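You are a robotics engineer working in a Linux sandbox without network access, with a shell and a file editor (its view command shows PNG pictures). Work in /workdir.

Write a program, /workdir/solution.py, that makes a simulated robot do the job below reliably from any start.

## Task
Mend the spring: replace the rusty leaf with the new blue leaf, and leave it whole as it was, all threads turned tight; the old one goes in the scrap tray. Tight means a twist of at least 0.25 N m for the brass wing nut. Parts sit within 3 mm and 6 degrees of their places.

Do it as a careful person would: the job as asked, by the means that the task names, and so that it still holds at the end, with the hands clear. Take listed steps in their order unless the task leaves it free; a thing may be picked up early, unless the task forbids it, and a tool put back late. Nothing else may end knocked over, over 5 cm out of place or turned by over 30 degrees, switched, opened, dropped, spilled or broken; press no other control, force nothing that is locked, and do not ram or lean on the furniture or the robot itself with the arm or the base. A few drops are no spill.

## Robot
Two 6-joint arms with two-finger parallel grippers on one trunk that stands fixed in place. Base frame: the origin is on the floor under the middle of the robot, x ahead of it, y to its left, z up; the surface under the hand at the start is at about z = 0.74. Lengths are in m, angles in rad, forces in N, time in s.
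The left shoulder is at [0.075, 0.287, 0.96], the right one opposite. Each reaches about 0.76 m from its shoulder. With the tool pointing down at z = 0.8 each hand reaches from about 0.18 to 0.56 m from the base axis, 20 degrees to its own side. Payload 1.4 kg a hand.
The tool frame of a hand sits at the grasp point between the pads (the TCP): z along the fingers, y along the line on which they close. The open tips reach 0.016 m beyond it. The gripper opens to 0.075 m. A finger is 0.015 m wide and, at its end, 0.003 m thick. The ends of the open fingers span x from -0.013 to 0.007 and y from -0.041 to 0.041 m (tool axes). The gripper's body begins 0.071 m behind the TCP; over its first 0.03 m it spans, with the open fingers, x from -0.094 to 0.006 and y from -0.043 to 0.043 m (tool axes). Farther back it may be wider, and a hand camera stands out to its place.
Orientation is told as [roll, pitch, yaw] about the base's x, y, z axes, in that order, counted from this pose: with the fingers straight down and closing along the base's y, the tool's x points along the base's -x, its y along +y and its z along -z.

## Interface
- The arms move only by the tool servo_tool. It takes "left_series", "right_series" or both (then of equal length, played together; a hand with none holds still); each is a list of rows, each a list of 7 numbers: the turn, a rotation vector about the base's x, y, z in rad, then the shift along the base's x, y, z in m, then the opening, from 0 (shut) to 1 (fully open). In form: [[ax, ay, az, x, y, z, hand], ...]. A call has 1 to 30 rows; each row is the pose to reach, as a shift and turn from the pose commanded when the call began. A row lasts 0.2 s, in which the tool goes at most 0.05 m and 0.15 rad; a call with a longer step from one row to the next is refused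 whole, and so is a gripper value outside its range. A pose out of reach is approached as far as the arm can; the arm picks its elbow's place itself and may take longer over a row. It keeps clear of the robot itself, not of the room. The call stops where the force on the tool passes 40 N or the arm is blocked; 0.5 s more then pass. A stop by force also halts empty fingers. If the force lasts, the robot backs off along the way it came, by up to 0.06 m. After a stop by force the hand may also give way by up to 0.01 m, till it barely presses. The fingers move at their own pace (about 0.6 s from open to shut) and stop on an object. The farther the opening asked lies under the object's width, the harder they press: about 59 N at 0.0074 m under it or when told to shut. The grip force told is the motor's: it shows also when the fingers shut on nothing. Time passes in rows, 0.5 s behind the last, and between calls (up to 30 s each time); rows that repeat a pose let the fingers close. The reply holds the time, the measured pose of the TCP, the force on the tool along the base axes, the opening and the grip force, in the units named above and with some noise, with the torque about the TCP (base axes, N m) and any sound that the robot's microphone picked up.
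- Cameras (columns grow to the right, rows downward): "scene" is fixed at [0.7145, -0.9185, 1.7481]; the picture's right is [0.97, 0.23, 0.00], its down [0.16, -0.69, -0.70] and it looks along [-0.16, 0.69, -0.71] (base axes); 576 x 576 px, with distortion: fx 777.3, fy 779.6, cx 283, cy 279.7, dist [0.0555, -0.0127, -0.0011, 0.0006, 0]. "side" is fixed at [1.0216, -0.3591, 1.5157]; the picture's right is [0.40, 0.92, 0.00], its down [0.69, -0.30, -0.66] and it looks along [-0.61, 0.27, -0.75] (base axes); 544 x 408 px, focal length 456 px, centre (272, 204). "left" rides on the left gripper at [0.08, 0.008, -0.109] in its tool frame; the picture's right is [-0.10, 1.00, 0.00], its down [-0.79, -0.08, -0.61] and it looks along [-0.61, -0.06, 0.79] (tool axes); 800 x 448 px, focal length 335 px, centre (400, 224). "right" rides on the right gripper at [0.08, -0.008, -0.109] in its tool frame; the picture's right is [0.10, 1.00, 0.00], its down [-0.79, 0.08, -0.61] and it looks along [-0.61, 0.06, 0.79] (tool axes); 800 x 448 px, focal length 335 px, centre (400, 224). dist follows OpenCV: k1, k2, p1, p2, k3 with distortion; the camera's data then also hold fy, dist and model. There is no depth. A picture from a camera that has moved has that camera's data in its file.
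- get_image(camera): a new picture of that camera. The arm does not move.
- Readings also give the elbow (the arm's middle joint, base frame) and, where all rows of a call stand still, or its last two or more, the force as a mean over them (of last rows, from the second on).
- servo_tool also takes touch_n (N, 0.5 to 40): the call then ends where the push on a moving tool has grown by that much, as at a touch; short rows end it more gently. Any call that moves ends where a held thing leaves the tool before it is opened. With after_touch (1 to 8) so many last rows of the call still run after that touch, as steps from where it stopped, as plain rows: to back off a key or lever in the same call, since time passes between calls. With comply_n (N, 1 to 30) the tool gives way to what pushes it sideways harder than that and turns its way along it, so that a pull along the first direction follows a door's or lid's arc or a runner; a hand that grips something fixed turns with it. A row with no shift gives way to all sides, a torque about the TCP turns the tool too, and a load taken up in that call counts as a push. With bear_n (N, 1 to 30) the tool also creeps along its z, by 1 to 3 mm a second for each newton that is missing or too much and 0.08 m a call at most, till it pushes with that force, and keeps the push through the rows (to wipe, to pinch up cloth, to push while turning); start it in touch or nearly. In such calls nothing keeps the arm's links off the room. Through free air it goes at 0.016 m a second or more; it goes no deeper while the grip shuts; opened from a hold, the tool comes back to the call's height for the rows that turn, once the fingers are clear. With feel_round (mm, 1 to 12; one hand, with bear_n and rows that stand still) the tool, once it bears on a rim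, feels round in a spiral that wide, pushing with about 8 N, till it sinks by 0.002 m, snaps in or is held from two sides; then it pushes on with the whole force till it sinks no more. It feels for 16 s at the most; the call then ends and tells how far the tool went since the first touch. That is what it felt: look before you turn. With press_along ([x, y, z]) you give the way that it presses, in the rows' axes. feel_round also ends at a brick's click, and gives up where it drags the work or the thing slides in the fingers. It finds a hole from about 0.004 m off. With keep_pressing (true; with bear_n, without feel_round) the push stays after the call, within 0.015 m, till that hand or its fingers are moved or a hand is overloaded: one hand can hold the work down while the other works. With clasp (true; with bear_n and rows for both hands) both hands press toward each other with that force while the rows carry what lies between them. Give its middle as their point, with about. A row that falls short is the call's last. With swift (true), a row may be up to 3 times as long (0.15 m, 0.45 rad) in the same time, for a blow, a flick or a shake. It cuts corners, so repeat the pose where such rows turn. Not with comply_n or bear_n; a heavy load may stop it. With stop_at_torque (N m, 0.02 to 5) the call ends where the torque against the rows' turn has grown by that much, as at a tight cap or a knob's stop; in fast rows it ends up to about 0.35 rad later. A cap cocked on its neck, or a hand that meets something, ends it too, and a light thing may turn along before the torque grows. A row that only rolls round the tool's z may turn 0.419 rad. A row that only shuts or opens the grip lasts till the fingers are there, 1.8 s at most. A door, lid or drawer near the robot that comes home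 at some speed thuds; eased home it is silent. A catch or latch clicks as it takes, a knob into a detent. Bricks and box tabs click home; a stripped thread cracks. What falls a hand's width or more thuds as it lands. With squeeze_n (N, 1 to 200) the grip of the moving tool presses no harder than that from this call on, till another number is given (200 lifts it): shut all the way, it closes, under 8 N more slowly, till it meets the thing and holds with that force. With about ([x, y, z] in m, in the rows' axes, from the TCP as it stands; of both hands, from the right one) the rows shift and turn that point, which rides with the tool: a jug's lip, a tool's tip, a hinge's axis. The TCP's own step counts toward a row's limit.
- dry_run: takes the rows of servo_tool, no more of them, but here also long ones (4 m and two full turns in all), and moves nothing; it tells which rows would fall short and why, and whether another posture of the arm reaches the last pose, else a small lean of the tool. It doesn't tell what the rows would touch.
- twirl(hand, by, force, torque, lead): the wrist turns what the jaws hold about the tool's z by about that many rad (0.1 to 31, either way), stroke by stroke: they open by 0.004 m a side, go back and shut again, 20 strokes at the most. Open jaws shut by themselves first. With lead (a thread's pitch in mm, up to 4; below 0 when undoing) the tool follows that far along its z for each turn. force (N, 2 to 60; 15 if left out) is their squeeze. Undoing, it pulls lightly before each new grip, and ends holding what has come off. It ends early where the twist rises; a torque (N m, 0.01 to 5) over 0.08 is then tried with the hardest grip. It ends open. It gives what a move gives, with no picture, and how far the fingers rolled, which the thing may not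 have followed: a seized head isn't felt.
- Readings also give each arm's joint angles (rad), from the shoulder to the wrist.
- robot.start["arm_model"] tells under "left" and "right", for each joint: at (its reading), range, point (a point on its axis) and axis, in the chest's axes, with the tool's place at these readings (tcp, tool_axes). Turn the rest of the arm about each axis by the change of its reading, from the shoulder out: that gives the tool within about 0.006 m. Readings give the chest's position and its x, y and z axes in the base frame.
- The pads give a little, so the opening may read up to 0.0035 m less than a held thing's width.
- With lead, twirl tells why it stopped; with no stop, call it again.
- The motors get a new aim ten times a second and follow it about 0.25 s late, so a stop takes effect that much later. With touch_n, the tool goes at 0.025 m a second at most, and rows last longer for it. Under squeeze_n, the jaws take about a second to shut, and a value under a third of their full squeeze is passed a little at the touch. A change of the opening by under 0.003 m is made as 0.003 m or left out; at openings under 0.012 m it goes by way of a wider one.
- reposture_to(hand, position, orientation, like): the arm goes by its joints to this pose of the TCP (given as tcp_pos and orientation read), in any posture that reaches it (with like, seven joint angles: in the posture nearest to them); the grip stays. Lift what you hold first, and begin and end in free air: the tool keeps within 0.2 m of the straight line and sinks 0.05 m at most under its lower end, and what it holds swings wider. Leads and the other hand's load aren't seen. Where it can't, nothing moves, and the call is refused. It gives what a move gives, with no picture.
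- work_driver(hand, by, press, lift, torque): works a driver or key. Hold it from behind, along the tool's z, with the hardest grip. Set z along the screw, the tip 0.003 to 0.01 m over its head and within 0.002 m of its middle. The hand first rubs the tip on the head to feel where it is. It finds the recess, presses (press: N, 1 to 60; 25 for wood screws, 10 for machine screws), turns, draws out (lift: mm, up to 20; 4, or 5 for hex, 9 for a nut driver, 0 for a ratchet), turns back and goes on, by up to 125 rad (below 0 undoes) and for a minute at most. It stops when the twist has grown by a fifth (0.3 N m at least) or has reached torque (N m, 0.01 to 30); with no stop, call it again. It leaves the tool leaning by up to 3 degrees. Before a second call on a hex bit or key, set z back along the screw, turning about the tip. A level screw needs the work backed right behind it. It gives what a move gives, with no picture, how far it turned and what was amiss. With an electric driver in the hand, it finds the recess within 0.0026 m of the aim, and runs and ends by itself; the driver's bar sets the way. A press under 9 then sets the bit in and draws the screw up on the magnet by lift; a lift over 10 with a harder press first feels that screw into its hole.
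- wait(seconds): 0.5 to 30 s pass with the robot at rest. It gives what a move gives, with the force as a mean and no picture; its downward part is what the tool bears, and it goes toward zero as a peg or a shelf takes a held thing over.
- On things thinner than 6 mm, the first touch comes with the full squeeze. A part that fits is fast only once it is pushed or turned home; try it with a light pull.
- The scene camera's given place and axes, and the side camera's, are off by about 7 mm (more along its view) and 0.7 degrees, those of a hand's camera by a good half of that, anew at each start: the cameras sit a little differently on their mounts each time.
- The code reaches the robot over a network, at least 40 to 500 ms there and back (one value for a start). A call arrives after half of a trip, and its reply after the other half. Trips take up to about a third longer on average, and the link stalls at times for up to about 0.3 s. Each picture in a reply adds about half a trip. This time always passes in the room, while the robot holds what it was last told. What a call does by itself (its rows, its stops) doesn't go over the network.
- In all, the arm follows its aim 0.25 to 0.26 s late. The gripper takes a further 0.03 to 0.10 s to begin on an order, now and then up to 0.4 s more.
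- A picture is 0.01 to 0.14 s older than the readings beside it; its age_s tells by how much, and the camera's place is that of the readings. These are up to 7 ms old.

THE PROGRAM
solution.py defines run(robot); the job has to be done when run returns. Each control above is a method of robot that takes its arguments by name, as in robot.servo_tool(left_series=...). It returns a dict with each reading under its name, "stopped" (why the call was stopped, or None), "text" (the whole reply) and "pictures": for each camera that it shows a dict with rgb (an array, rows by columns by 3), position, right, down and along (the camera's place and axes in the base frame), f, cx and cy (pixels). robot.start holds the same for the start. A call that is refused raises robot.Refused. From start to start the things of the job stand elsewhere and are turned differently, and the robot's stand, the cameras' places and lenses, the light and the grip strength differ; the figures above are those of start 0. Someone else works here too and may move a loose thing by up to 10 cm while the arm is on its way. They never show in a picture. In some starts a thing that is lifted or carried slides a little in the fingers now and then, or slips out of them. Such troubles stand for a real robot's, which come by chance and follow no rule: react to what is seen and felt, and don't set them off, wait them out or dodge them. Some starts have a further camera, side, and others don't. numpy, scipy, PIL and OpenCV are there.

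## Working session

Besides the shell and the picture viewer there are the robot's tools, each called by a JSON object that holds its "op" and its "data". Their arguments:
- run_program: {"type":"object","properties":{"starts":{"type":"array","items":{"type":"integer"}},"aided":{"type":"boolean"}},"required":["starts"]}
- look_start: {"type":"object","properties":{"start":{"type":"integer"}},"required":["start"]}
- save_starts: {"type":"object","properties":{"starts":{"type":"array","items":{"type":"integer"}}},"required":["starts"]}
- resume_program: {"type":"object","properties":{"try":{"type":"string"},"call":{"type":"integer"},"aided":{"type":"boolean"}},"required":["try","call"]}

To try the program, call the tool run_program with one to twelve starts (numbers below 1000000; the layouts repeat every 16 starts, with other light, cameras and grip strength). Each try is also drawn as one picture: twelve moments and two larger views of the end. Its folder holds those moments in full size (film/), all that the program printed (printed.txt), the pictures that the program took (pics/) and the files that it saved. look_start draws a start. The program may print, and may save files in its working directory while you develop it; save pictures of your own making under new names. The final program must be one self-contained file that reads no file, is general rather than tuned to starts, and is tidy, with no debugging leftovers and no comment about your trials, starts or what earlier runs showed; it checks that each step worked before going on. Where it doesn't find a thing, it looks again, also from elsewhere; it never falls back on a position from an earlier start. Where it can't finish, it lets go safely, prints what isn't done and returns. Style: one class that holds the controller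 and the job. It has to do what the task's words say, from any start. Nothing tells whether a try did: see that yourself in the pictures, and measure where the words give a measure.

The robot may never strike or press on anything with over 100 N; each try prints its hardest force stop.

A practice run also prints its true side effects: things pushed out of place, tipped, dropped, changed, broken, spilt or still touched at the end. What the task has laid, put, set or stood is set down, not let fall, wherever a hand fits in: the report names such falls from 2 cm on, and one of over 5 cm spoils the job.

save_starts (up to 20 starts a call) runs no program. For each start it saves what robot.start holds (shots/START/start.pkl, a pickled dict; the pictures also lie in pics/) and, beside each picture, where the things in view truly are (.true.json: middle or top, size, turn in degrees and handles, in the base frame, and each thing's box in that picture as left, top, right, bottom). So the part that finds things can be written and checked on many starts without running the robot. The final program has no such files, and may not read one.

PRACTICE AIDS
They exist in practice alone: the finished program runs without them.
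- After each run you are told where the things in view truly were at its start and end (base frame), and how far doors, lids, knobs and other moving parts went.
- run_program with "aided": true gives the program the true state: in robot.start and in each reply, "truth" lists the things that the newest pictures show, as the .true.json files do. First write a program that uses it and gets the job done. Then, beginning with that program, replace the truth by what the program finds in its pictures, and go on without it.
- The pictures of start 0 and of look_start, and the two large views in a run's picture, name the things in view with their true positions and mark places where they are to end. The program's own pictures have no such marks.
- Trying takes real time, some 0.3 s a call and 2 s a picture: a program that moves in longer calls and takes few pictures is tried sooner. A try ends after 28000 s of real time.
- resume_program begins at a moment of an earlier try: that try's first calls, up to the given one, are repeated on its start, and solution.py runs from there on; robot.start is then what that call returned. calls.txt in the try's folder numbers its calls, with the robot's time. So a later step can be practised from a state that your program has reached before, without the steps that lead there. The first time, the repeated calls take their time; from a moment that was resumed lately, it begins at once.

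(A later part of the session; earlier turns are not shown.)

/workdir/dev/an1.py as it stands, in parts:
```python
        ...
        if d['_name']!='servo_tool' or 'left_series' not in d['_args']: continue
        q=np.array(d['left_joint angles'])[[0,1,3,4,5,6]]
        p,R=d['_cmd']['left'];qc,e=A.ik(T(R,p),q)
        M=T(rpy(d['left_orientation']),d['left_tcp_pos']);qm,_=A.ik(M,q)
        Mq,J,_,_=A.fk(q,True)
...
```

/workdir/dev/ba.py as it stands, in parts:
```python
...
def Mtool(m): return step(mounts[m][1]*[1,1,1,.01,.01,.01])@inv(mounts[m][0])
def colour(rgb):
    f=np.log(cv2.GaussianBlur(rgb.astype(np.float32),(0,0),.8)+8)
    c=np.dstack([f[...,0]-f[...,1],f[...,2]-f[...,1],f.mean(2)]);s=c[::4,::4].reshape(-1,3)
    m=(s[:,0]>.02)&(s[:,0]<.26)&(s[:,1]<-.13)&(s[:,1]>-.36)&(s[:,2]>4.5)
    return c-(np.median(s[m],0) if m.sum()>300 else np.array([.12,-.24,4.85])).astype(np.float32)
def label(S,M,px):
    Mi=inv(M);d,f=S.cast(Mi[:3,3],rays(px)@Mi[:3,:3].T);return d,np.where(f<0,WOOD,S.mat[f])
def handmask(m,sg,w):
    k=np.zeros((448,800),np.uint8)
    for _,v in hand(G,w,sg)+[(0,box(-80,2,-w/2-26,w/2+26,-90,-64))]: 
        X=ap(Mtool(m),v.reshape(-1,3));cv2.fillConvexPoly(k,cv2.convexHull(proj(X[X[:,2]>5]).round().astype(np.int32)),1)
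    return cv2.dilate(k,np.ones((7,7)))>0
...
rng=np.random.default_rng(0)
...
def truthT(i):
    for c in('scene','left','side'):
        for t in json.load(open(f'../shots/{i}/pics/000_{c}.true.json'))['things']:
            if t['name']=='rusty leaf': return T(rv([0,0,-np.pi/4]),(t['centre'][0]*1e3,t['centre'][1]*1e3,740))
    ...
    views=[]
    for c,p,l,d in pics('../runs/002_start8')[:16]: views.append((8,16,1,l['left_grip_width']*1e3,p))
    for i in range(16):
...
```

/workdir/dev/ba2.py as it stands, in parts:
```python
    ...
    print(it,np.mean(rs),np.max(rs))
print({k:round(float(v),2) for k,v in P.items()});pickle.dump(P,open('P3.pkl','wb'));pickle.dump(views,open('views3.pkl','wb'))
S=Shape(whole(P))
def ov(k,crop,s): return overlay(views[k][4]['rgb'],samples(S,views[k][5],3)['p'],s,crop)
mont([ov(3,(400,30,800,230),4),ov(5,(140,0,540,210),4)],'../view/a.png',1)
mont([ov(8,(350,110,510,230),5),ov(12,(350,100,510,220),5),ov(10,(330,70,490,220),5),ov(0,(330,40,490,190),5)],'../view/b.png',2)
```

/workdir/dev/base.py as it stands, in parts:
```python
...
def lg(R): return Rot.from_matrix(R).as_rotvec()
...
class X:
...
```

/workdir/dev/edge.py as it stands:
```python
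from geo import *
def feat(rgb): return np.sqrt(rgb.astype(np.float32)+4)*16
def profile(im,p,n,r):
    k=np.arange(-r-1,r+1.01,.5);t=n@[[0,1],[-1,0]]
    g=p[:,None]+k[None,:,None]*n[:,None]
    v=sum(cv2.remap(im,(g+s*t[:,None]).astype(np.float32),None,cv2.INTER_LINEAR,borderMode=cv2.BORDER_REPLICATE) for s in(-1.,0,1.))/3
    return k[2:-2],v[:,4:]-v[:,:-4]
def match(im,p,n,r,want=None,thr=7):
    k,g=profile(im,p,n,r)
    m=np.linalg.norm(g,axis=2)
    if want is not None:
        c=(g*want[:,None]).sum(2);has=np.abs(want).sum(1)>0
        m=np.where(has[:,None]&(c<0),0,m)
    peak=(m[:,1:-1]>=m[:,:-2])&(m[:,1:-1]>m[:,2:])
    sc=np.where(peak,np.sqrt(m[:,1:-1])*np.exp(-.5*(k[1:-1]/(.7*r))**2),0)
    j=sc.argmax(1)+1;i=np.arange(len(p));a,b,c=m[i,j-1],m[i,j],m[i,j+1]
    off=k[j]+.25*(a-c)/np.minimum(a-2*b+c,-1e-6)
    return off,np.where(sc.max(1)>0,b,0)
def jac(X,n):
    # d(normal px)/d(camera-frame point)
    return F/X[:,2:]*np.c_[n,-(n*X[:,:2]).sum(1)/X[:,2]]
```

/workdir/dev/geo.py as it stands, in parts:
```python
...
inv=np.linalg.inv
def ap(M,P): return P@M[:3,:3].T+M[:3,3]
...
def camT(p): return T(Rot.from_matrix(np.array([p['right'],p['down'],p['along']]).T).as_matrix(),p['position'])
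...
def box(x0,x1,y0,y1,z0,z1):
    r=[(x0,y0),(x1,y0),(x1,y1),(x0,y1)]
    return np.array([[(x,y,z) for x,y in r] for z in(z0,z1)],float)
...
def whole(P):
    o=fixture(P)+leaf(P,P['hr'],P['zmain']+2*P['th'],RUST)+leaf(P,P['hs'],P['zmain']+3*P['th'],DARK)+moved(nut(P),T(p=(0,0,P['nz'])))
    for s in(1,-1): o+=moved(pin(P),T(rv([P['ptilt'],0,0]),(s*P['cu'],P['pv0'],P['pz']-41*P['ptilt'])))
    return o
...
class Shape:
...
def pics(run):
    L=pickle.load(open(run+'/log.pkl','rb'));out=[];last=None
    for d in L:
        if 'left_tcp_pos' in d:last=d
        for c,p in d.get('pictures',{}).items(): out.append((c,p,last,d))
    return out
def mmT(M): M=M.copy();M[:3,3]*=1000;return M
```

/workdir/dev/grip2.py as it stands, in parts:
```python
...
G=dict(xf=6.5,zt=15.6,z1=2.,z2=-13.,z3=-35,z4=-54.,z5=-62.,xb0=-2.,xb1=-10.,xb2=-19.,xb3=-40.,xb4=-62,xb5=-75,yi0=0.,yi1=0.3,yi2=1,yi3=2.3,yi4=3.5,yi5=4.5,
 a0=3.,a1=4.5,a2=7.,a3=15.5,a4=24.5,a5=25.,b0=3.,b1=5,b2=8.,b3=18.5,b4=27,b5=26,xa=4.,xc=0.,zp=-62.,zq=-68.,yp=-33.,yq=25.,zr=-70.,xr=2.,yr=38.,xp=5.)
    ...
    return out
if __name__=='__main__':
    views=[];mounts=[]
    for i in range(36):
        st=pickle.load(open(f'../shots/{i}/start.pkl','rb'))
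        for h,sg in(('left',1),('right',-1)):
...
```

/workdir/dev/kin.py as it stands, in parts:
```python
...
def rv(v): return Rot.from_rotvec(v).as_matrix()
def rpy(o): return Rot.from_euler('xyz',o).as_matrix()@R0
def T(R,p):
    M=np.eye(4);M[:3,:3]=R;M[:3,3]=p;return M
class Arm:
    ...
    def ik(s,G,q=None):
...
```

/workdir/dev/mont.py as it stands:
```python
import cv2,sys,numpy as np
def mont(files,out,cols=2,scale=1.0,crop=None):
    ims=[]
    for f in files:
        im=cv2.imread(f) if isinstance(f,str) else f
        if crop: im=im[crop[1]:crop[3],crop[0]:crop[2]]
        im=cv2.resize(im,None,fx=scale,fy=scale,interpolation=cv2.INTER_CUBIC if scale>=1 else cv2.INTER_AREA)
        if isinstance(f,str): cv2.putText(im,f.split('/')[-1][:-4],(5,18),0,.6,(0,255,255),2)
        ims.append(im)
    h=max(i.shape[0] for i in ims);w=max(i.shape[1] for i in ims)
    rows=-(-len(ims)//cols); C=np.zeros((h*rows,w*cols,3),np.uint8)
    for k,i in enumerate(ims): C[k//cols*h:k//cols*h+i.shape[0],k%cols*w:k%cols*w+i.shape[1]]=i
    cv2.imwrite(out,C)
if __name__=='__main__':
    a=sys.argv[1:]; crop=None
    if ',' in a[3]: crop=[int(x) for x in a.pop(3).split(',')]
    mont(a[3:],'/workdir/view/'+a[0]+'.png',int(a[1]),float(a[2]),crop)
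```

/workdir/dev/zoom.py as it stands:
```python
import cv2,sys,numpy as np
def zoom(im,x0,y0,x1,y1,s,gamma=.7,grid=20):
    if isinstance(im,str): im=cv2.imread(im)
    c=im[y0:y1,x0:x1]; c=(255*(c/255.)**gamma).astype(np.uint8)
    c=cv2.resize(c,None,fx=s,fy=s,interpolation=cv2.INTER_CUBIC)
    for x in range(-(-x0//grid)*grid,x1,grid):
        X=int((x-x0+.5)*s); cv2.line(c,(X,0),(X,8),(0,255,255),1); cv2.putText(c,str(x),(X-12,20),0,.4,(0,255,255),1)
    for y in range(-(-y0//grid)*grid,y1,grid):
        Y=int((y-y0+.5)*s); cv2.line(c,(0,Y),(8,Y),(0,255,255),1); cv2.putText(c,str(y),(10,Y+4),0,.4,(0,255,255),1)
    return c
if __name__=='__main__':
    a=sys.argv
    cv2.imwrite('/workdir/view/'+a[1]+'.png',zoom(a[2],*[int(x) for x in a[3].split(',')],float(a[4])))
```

View /workdir/view/b.png

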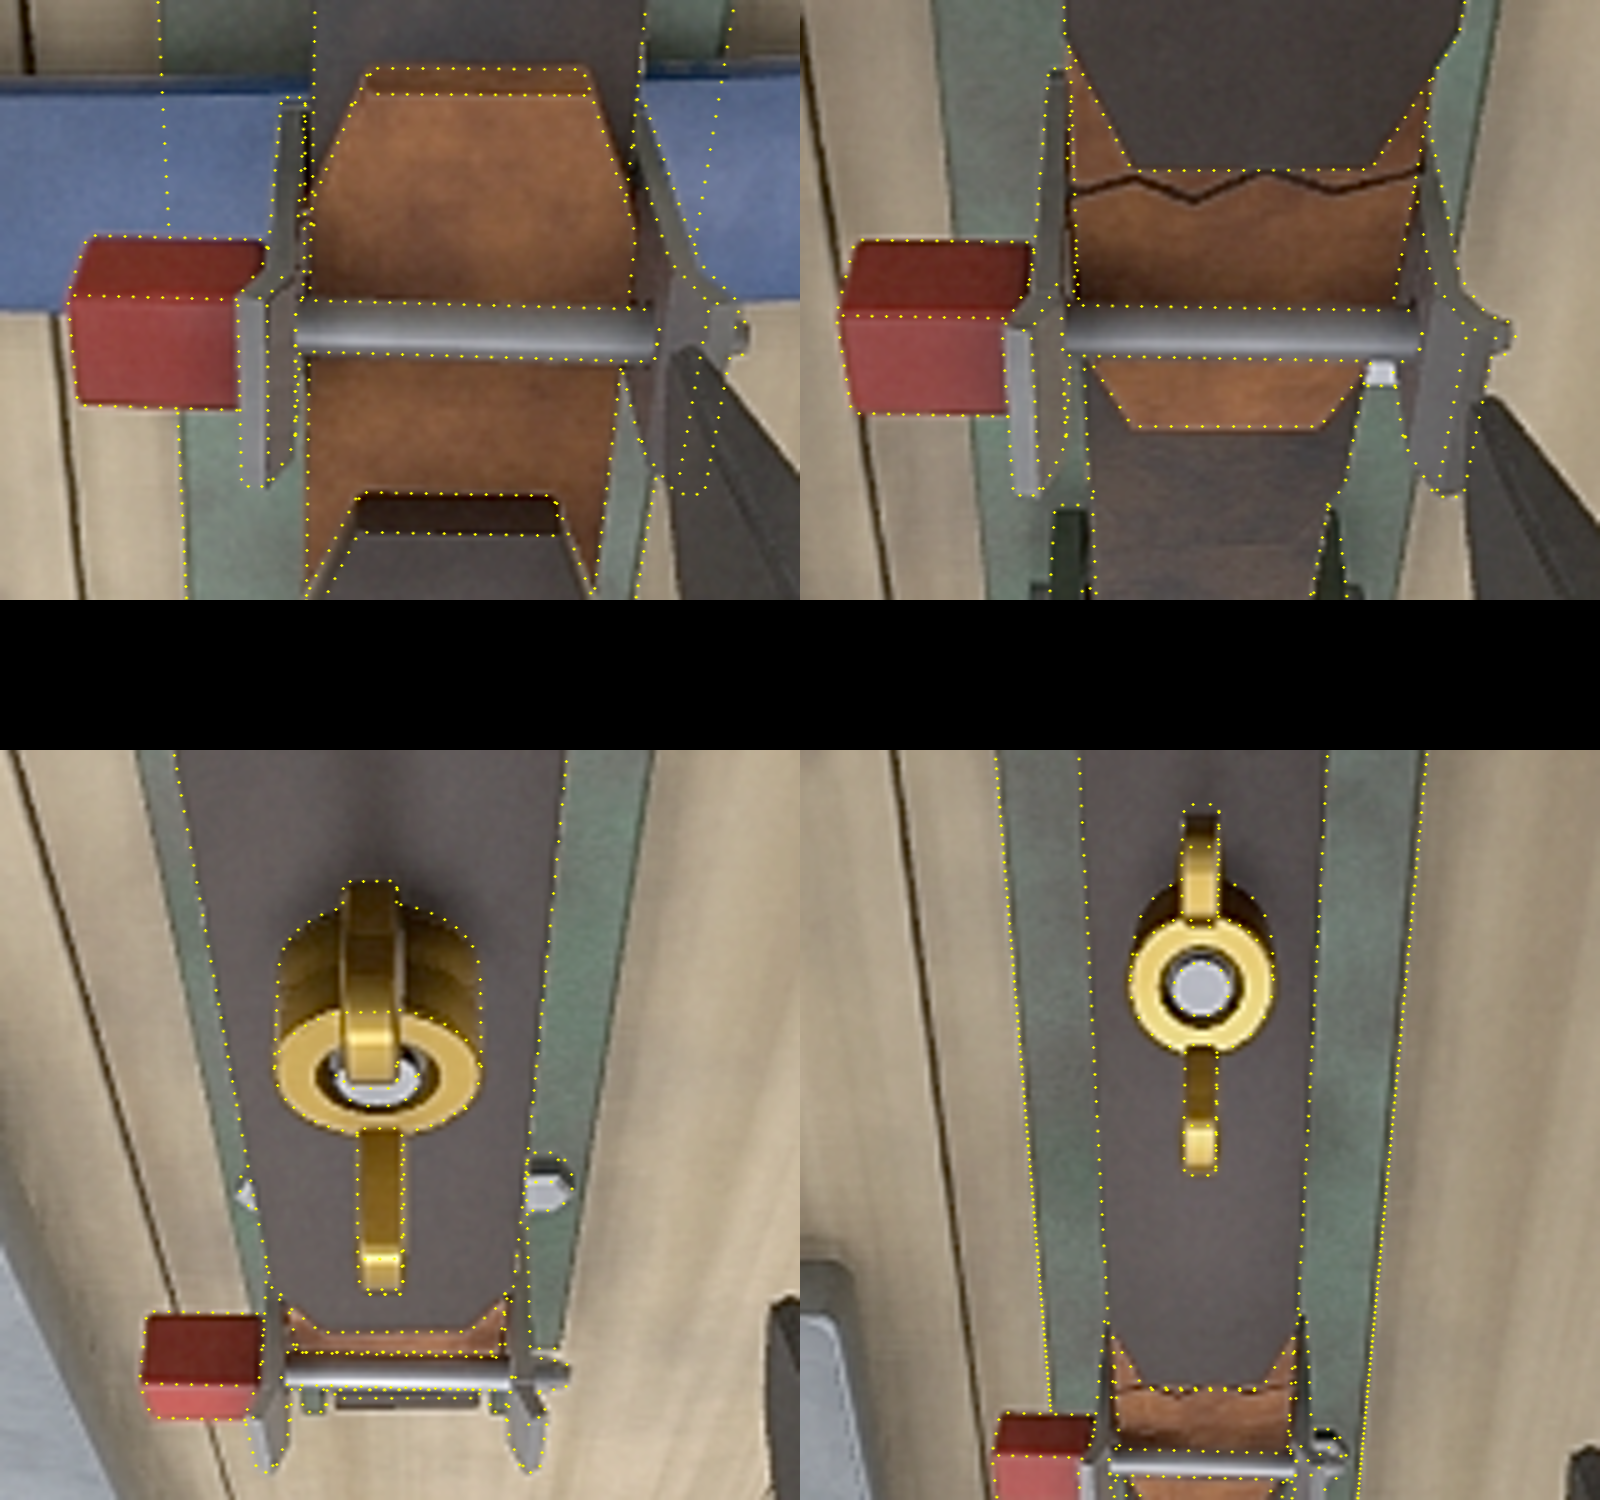

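```bash
cd /workdir/dev; cat > an2.py <<'EOF'
from ba import *
import kin
views=pickle.load(open('views3.pkl','rb'));ps=pics('../runs/002_start8')
st=pickle.load(open('../shots/8/start.pkl','rb'));A=kin.Arm(st,'left')
Fx=T(rv([0,0,-np.pi/4]),(399.5,187.4,740))
for v,(c,p,l,d) in zip(views,ps[:16]):
    M=v[5].copy();M[:3,3]*=.9957;M[:3,3]+=M[:3,:3]@[0,0,-.3]
    true=Fx@inv(M)@Mtool(16);true[:3,3]/=1e3
    rd=T(kin.rpy(l['left_orientation']),l['left_tcp_pos']);q=np.array(l['left_joint angles'])[[0,1,3,4,5,6]]
    q,_=A.ik(rd,q);q2,_=A.ik(true,q);E=inv(rd)@true
    N=inv(mmT(rd))@mmT(camT(p))
    print(q,'dq deg',np.degrees(q2-q),'E',E[:3,3]*1e3,np.degrees(lg(E[:3,:3])),N[:3,3])
# colours
P=pickle.load(open('P3.pkl','rb'));S=Shape(whole(P));data={k:[] for k in range(8)}
g=np.stack(np.meshgrid(np.arange(0,800,3),np.arange(0,448,3)),-1)
for i,m,sg,w,p,M,q in views:
    lab=np.concatenate([label(S,M,r.astype(float))[1][None] for r in g]);c=colour(p['rgb'])[::3,::3];mask=handmask(m,sg,w)[::3,::3]
    blue=(c[...,1]>.5)&(c[...,0]<-.25)
    near=cv2.dilate((lab!=WOOD).astype(np.uint8),np.ones((7,7)))>0
    for k in range(7):
        e=(cv2.erode((lab==k).astype(np.uint8),np.ones((2,2) if k in(STEEL,BRASS,RED,RUST) else (3,3)))>0)&~mask&~blue&near
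        x=c[e];data[k].append(x[rng.permutation(len(x))[:200]])
    x=c[cv2.erode(blue.astype(np.uint8),np.ones((3,3)))>0];data[BLUE].append(x[rng.permutation(len(x))[:200]])
pickle.dump(data,open('coldata.pkl','wb'))
import matplotlib; matplotlib.use('Agg'); import matplotlib.pyplot as plt
fig,ax=plt.subplots(1,3,figsize=(18,7))
for k,cn in zip(range(8),['tan','g','k','c','r','y','darkorange','b']):
    x=np.vstack(data[k])[::3];print(k,len(x),np.median(x,0),x.std(0))
    for a,(i,j) in zip(ax,((0,1),(0,2),(1,2))): a.plot(x[:,i],x[:,j],'.',color=cn,ms=1.5)
plt.tight_layout();plt.savefig('../view/a.png',dpi=85)
EOF
python3 an2.py
```

```text
[ 0.34  0.33  1.41  1.24  1.5  -0.43] dq deg [-1.7  -0.2   1.05 -0.51 -2.54  2.42] E [ 3.74 -0.04  2.9 ] [ 2.17 -0.75 -4.12] [  79.18    7.76 -108.64]
[ 0.37  0.51  1.52  1.11  1.56 -0.42] dq deg [-1.7   0.16  0.22 -0.11 -2.43  2.33] E [2.56 0.88 2.27] [ 2.32 -0.73 -4.04] [  79.24    7.88 -108.81]
[0.29 0.54 1.53 1.06 1.57 0.28] dq deg [-1.54  0.09  0.05  0.08 -2.2   2.28] E [-0.62  1.52  0.02] [ 2.04  0.84 -3.83] [  79.12    7.82 -108.72]
[0.22 0.49 1.65 1.02 1.57 0.99] dq deg [-1.62  0.42 -0.28  0.41 -2.11  2.09] E [-3.57  0.32 -0.28] [ 0.69  2.09 -3.72] [  79.29    7.21 -108.73]
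[0.44 0.26 1.86 0.84 2.06 1.18] dq deg [-2.39 -0.04  0.55 -0.49 -2.88  1.36] E [-2.58  3.25  6.05] [-0.07  2.68 -3.45] [  79.48    7.85 -108.59]
[ 0.4  -0.13  2.36  0.7   2.06  1.14] dq deg [-2.78 -0.11  0.59 -0.9  -3.02  0.77] E [-0.33  1.61  4.51] [ 0.24  2.57 -3.4 ] [  79.66    7.43 -108.61]
[0.05 0.16 2.13 0.85 1.57 0.84] dq deg [-1.89  0.66 -0.32 -0.02 -2.41  1.94] E [-2.69 -1.96  0.16] [ 1.36  1.99 -3.84] [  79.34    7.47 -108.45]
[0.14 0.21 2.06 0.87 1.57 0.15] dq deg [-2.1   0.37  0.05 -0.41 -2.52  1.99] E [-1.5   0.45  1.51] [ 2.48  0.38 -4.08] [  79.25    7.21 -108.44]
[ 0.28  0.19  2.09  0.86  1.57 -0.49] dq deg [-2.06  0.26  0.27 -0.36 -2.6   2.12] E [ 1.75 -0.81  2.88] [ 2.38 -1.09 -4.19] [  79.54    7.44 -108.76]
[ 0.1  -0.23  2.46  0.5   1.26 -0.62] dq deg [-1.97  0.92  0.22 -0.45 -3.28  1.91] E [ 1.1  -2.33  2.4 ] [ 2.09 -1.38 -3.85] [  79.14    7.71 -108.25]
[ 0.26  0.11  2.1   0.46  1.32 -0.47] dq deg [-2.05  0.56 -0.02  0.21 -3.18  2.2 ] E [3.35 0.71 0.36] [ 2.13 -0.79 -4.16] [  78.93    8.17 -108.51]
[ 0.41  0.45  1.71  0.48  1.39 -0.33] dq deg [-1.82  0.37 -0.08  0.66 -2.92  2.22] E [ 5.06  2.7  -0.41] [ 2.14 -0.06 -3.98] [  79.26    7.74 -108.24]
[ 0.48  0.75  1.22  1.    1.52 -0.3 ] dq deg [-1.74  0.24  0.12  0.29 -2.6   2.27] E [4.35 3.3  1.52] [ 2.36 -0.15 -4.04] [  79.49    7.7  -108.57]
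[0.44 0.76 1.2  1.11 1.73 1.21] dq deg [-1.63  0.12  0.14  0.32 -2.27  2.  ] E [-4.89  2.34  1.64] [-0.03  2.31 -3.53] [  79.52    7.6  -108.38]
[0.41 0.25 1.61 1.15 1.89 1.18] dq deg [-1.92 -0.04  0.51 -0.15 -2.54  1.71] E [-2.25  2.07  3.41] [ 0.05  2.44 -3.44] [  79.56    7.27 -108.39]
[0.41 0.25 1.61 1.15 1.89 1.18] dq deg [-1.92 -0.04  0.49 -0.12 -2.53  1.72] E [-2.27  2.13  3.35] [ 0.03  2.44 -3.44] [  79.56    7.27 -108.39]Traceback (most recent call last):
  File "/workdir/dev/an2.py", line 25, in <module>
    import matplotlib; matplotlib.use('Agg'); import matplotlib.pyplot as plt
    ^^^^^^^^^^^^^^^^^
ModuleNotFoundError: No module named 'matplotlib'
```

```bash
cd /workdir/dev
cat > top.py <<'EOF'
from ba import *
def tr(i):
    seen={}
    for c in('scene','left','side','right'):
        for t in json.load(open(f'../shots/{i}/pics/000_{c}.true.json'))['things']: seen[t['name']]=t
    return seen
if __name__=='__main__':
  ims=[]
  for i in range(16):
    st=pickle.load(open(f'../shots/{i}/start.pkl','rb'));Fx=truthT(i)
    u,v=np.meshgrid(np.arange(-520,480,2.5),np.arange(380,-380,-2.5));W=ap(Fx,np.dstack([u,v,0*u]))
    p=st['pictures']['side'];X=ap(inv(mmT(camT(p))),W);q=(X[...,:2]/X[...,2:]*p['f']+[p['cx'],p['cy']]).astype(np.float32)
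    im=cv2.remap(p['rgb'][:,:,::-1].copy(),q,None,1);px=lambda P:(np.c_[P[:,0]+520,380-P[:,1]]/2.5).astype(np.int32)
    S={**tr(i+16),**tr(i)}
    for n,c in(('leaflet',(255,255,255)),('blue leaf',(255,100,0)),('scrap tray',(200,200,0))):
        if n in S:
            t=S[n];M=inv(Fx)@T(rv([0,0,np.radians(t['yaw'])]),np.array(t['centre'])*1e3);cv2.polylines(im,[px(ap(M,box(-1,1,-1,1,0,1)[0]*[t['size'][0]*500,t['size'][1]*500,0]))],1,c,1)
    cv2.polylines(im,[px(box(-255,255,-40,40,0,1)[0])],1,(0,255,0),1)
    a=np.linspace(0,6.3,60)
    for y,c in((300,(0,255,255)),(-300,(255,0,255))):
        for r in(180,490): cv2.polylines(im,[px(ap(inv(Fx),np.c_[60+r*np.cos(a),y+r*np.sin(a),0*a]))],0,c,1)
    cv2.polylines(im,[px(ap(inv(Fx),np.array([[130,-400,0],[130,400,0],[-100,400,0]])))],0,(0,0,255),1)
    cv2.line(im,(0,232),(400,232),(255,255,255),1)
    cv2.putText(im,str(i),(5,20),0,.7,(0,255,255),2);ims.append(im)
  mont(ims,'../view/a.png',4)
EOF
python3 top.py
cat > col1.py <<'EOF'
from ba import *
data=pickle.load(open('coldata.pkl','rb'))
im=np.full((700,1500,3),255,np.uint8)
for k,cn in zip(range(8),[(120,180,210),(0,160,0),(0,0,0),(200,200,0),(0,0,255),(0,200,220),(0,120,255),(255,0,0)]):
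    x=np.vstack(data[k]);print(k,len(x),np.median(x,0),x.std(0))
    for a,b,l in x[::3]:
        cv2.circle(im,(int(280+a*280),int(330-b*250)),1,cn,-1);cv2.circle(im,(int(1100+b*250),int(200-l*250)),1,cn,-1)
cv2.imwrite('../view/b.png',im)
EOF
python3 col1.py
```

```text
0 9200 [-0.    0.01 -0.04] [0.03 0.05 0.17]
1 9149 [-0.22  0.09 -0.72] [0.06 0.05 0.29]
2 9200 [-0.02  0.19 -0.86] [0.04 0.04 0.26]
3 4630 [-0.09  0.22 -0.42] [0.08 0.06 0.36]
4 3143 [ 0.87  0.12 -0.67] [0.16 0.09 0.39]
5 2868 [ 0.19 -0.65 -0.98] [0.08 0.26 0.51]
6 5199 [ 0.37 -0.18 -0.58] [0.04 0.05 0.24]
7 7896 [-0.38  0.62 -0.47] [0.07 0.05 0.26]
```

View /workdir/view/a.png

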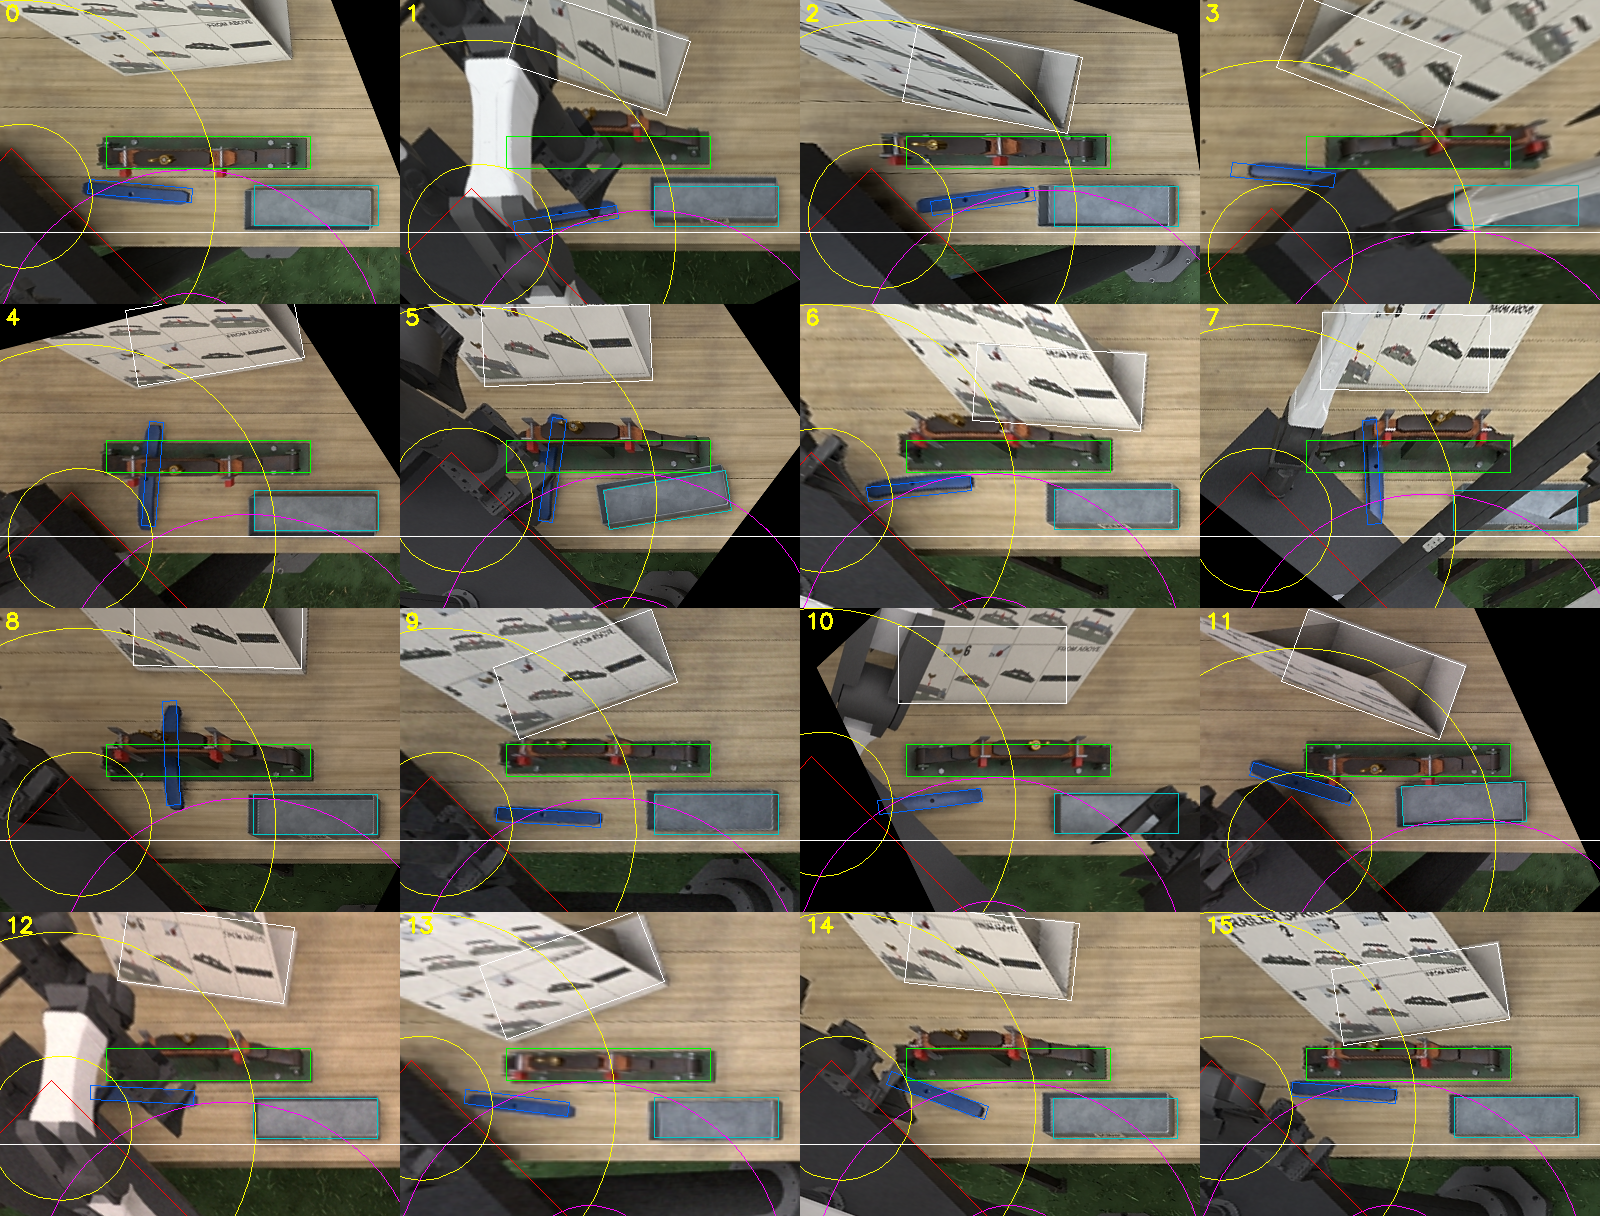

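```bash
cd /workdir; ls; ls dev runs; wc -l dev/*.py
```

```text
dev
pics
runs
shots
solution.py
start0
view
dev:
G.pkl
P1.pkl
P2.pkl
P3.pkl
an1.py
an2.py
ba.py
ba2.py
base.py
col0.py
col1.py
coldata.pkl
e1.py
e2.py
edge.py
fit0.py
geo.py
grip.py
grip1.py
grip2.py
kin.py
mont.py
top.py
views.pkl
views2.pkl
views3.pkl
zoom.py

runs:
002_start8
003_start10
   13 dev/an1.py
   30 dev/an2.py
   69 dev/ba.py
   24 dev/ba2.py
   38 dev/base.py
   15 dev/col0.py
    8 dev/col1.py
   15 dev/e1.py
   23 dev/e2.py
   21 dev/edge.py
   33 dev/fit0.py
  119 dev/geo.py
   31 dev/grip.py
   10 dev/grip1.py
   67 dev/grip2.py
   52 dev/kin.py
   17 dev/mont.py
   25 dev/top.py
   13 dev/zoom.py
  623 total
```

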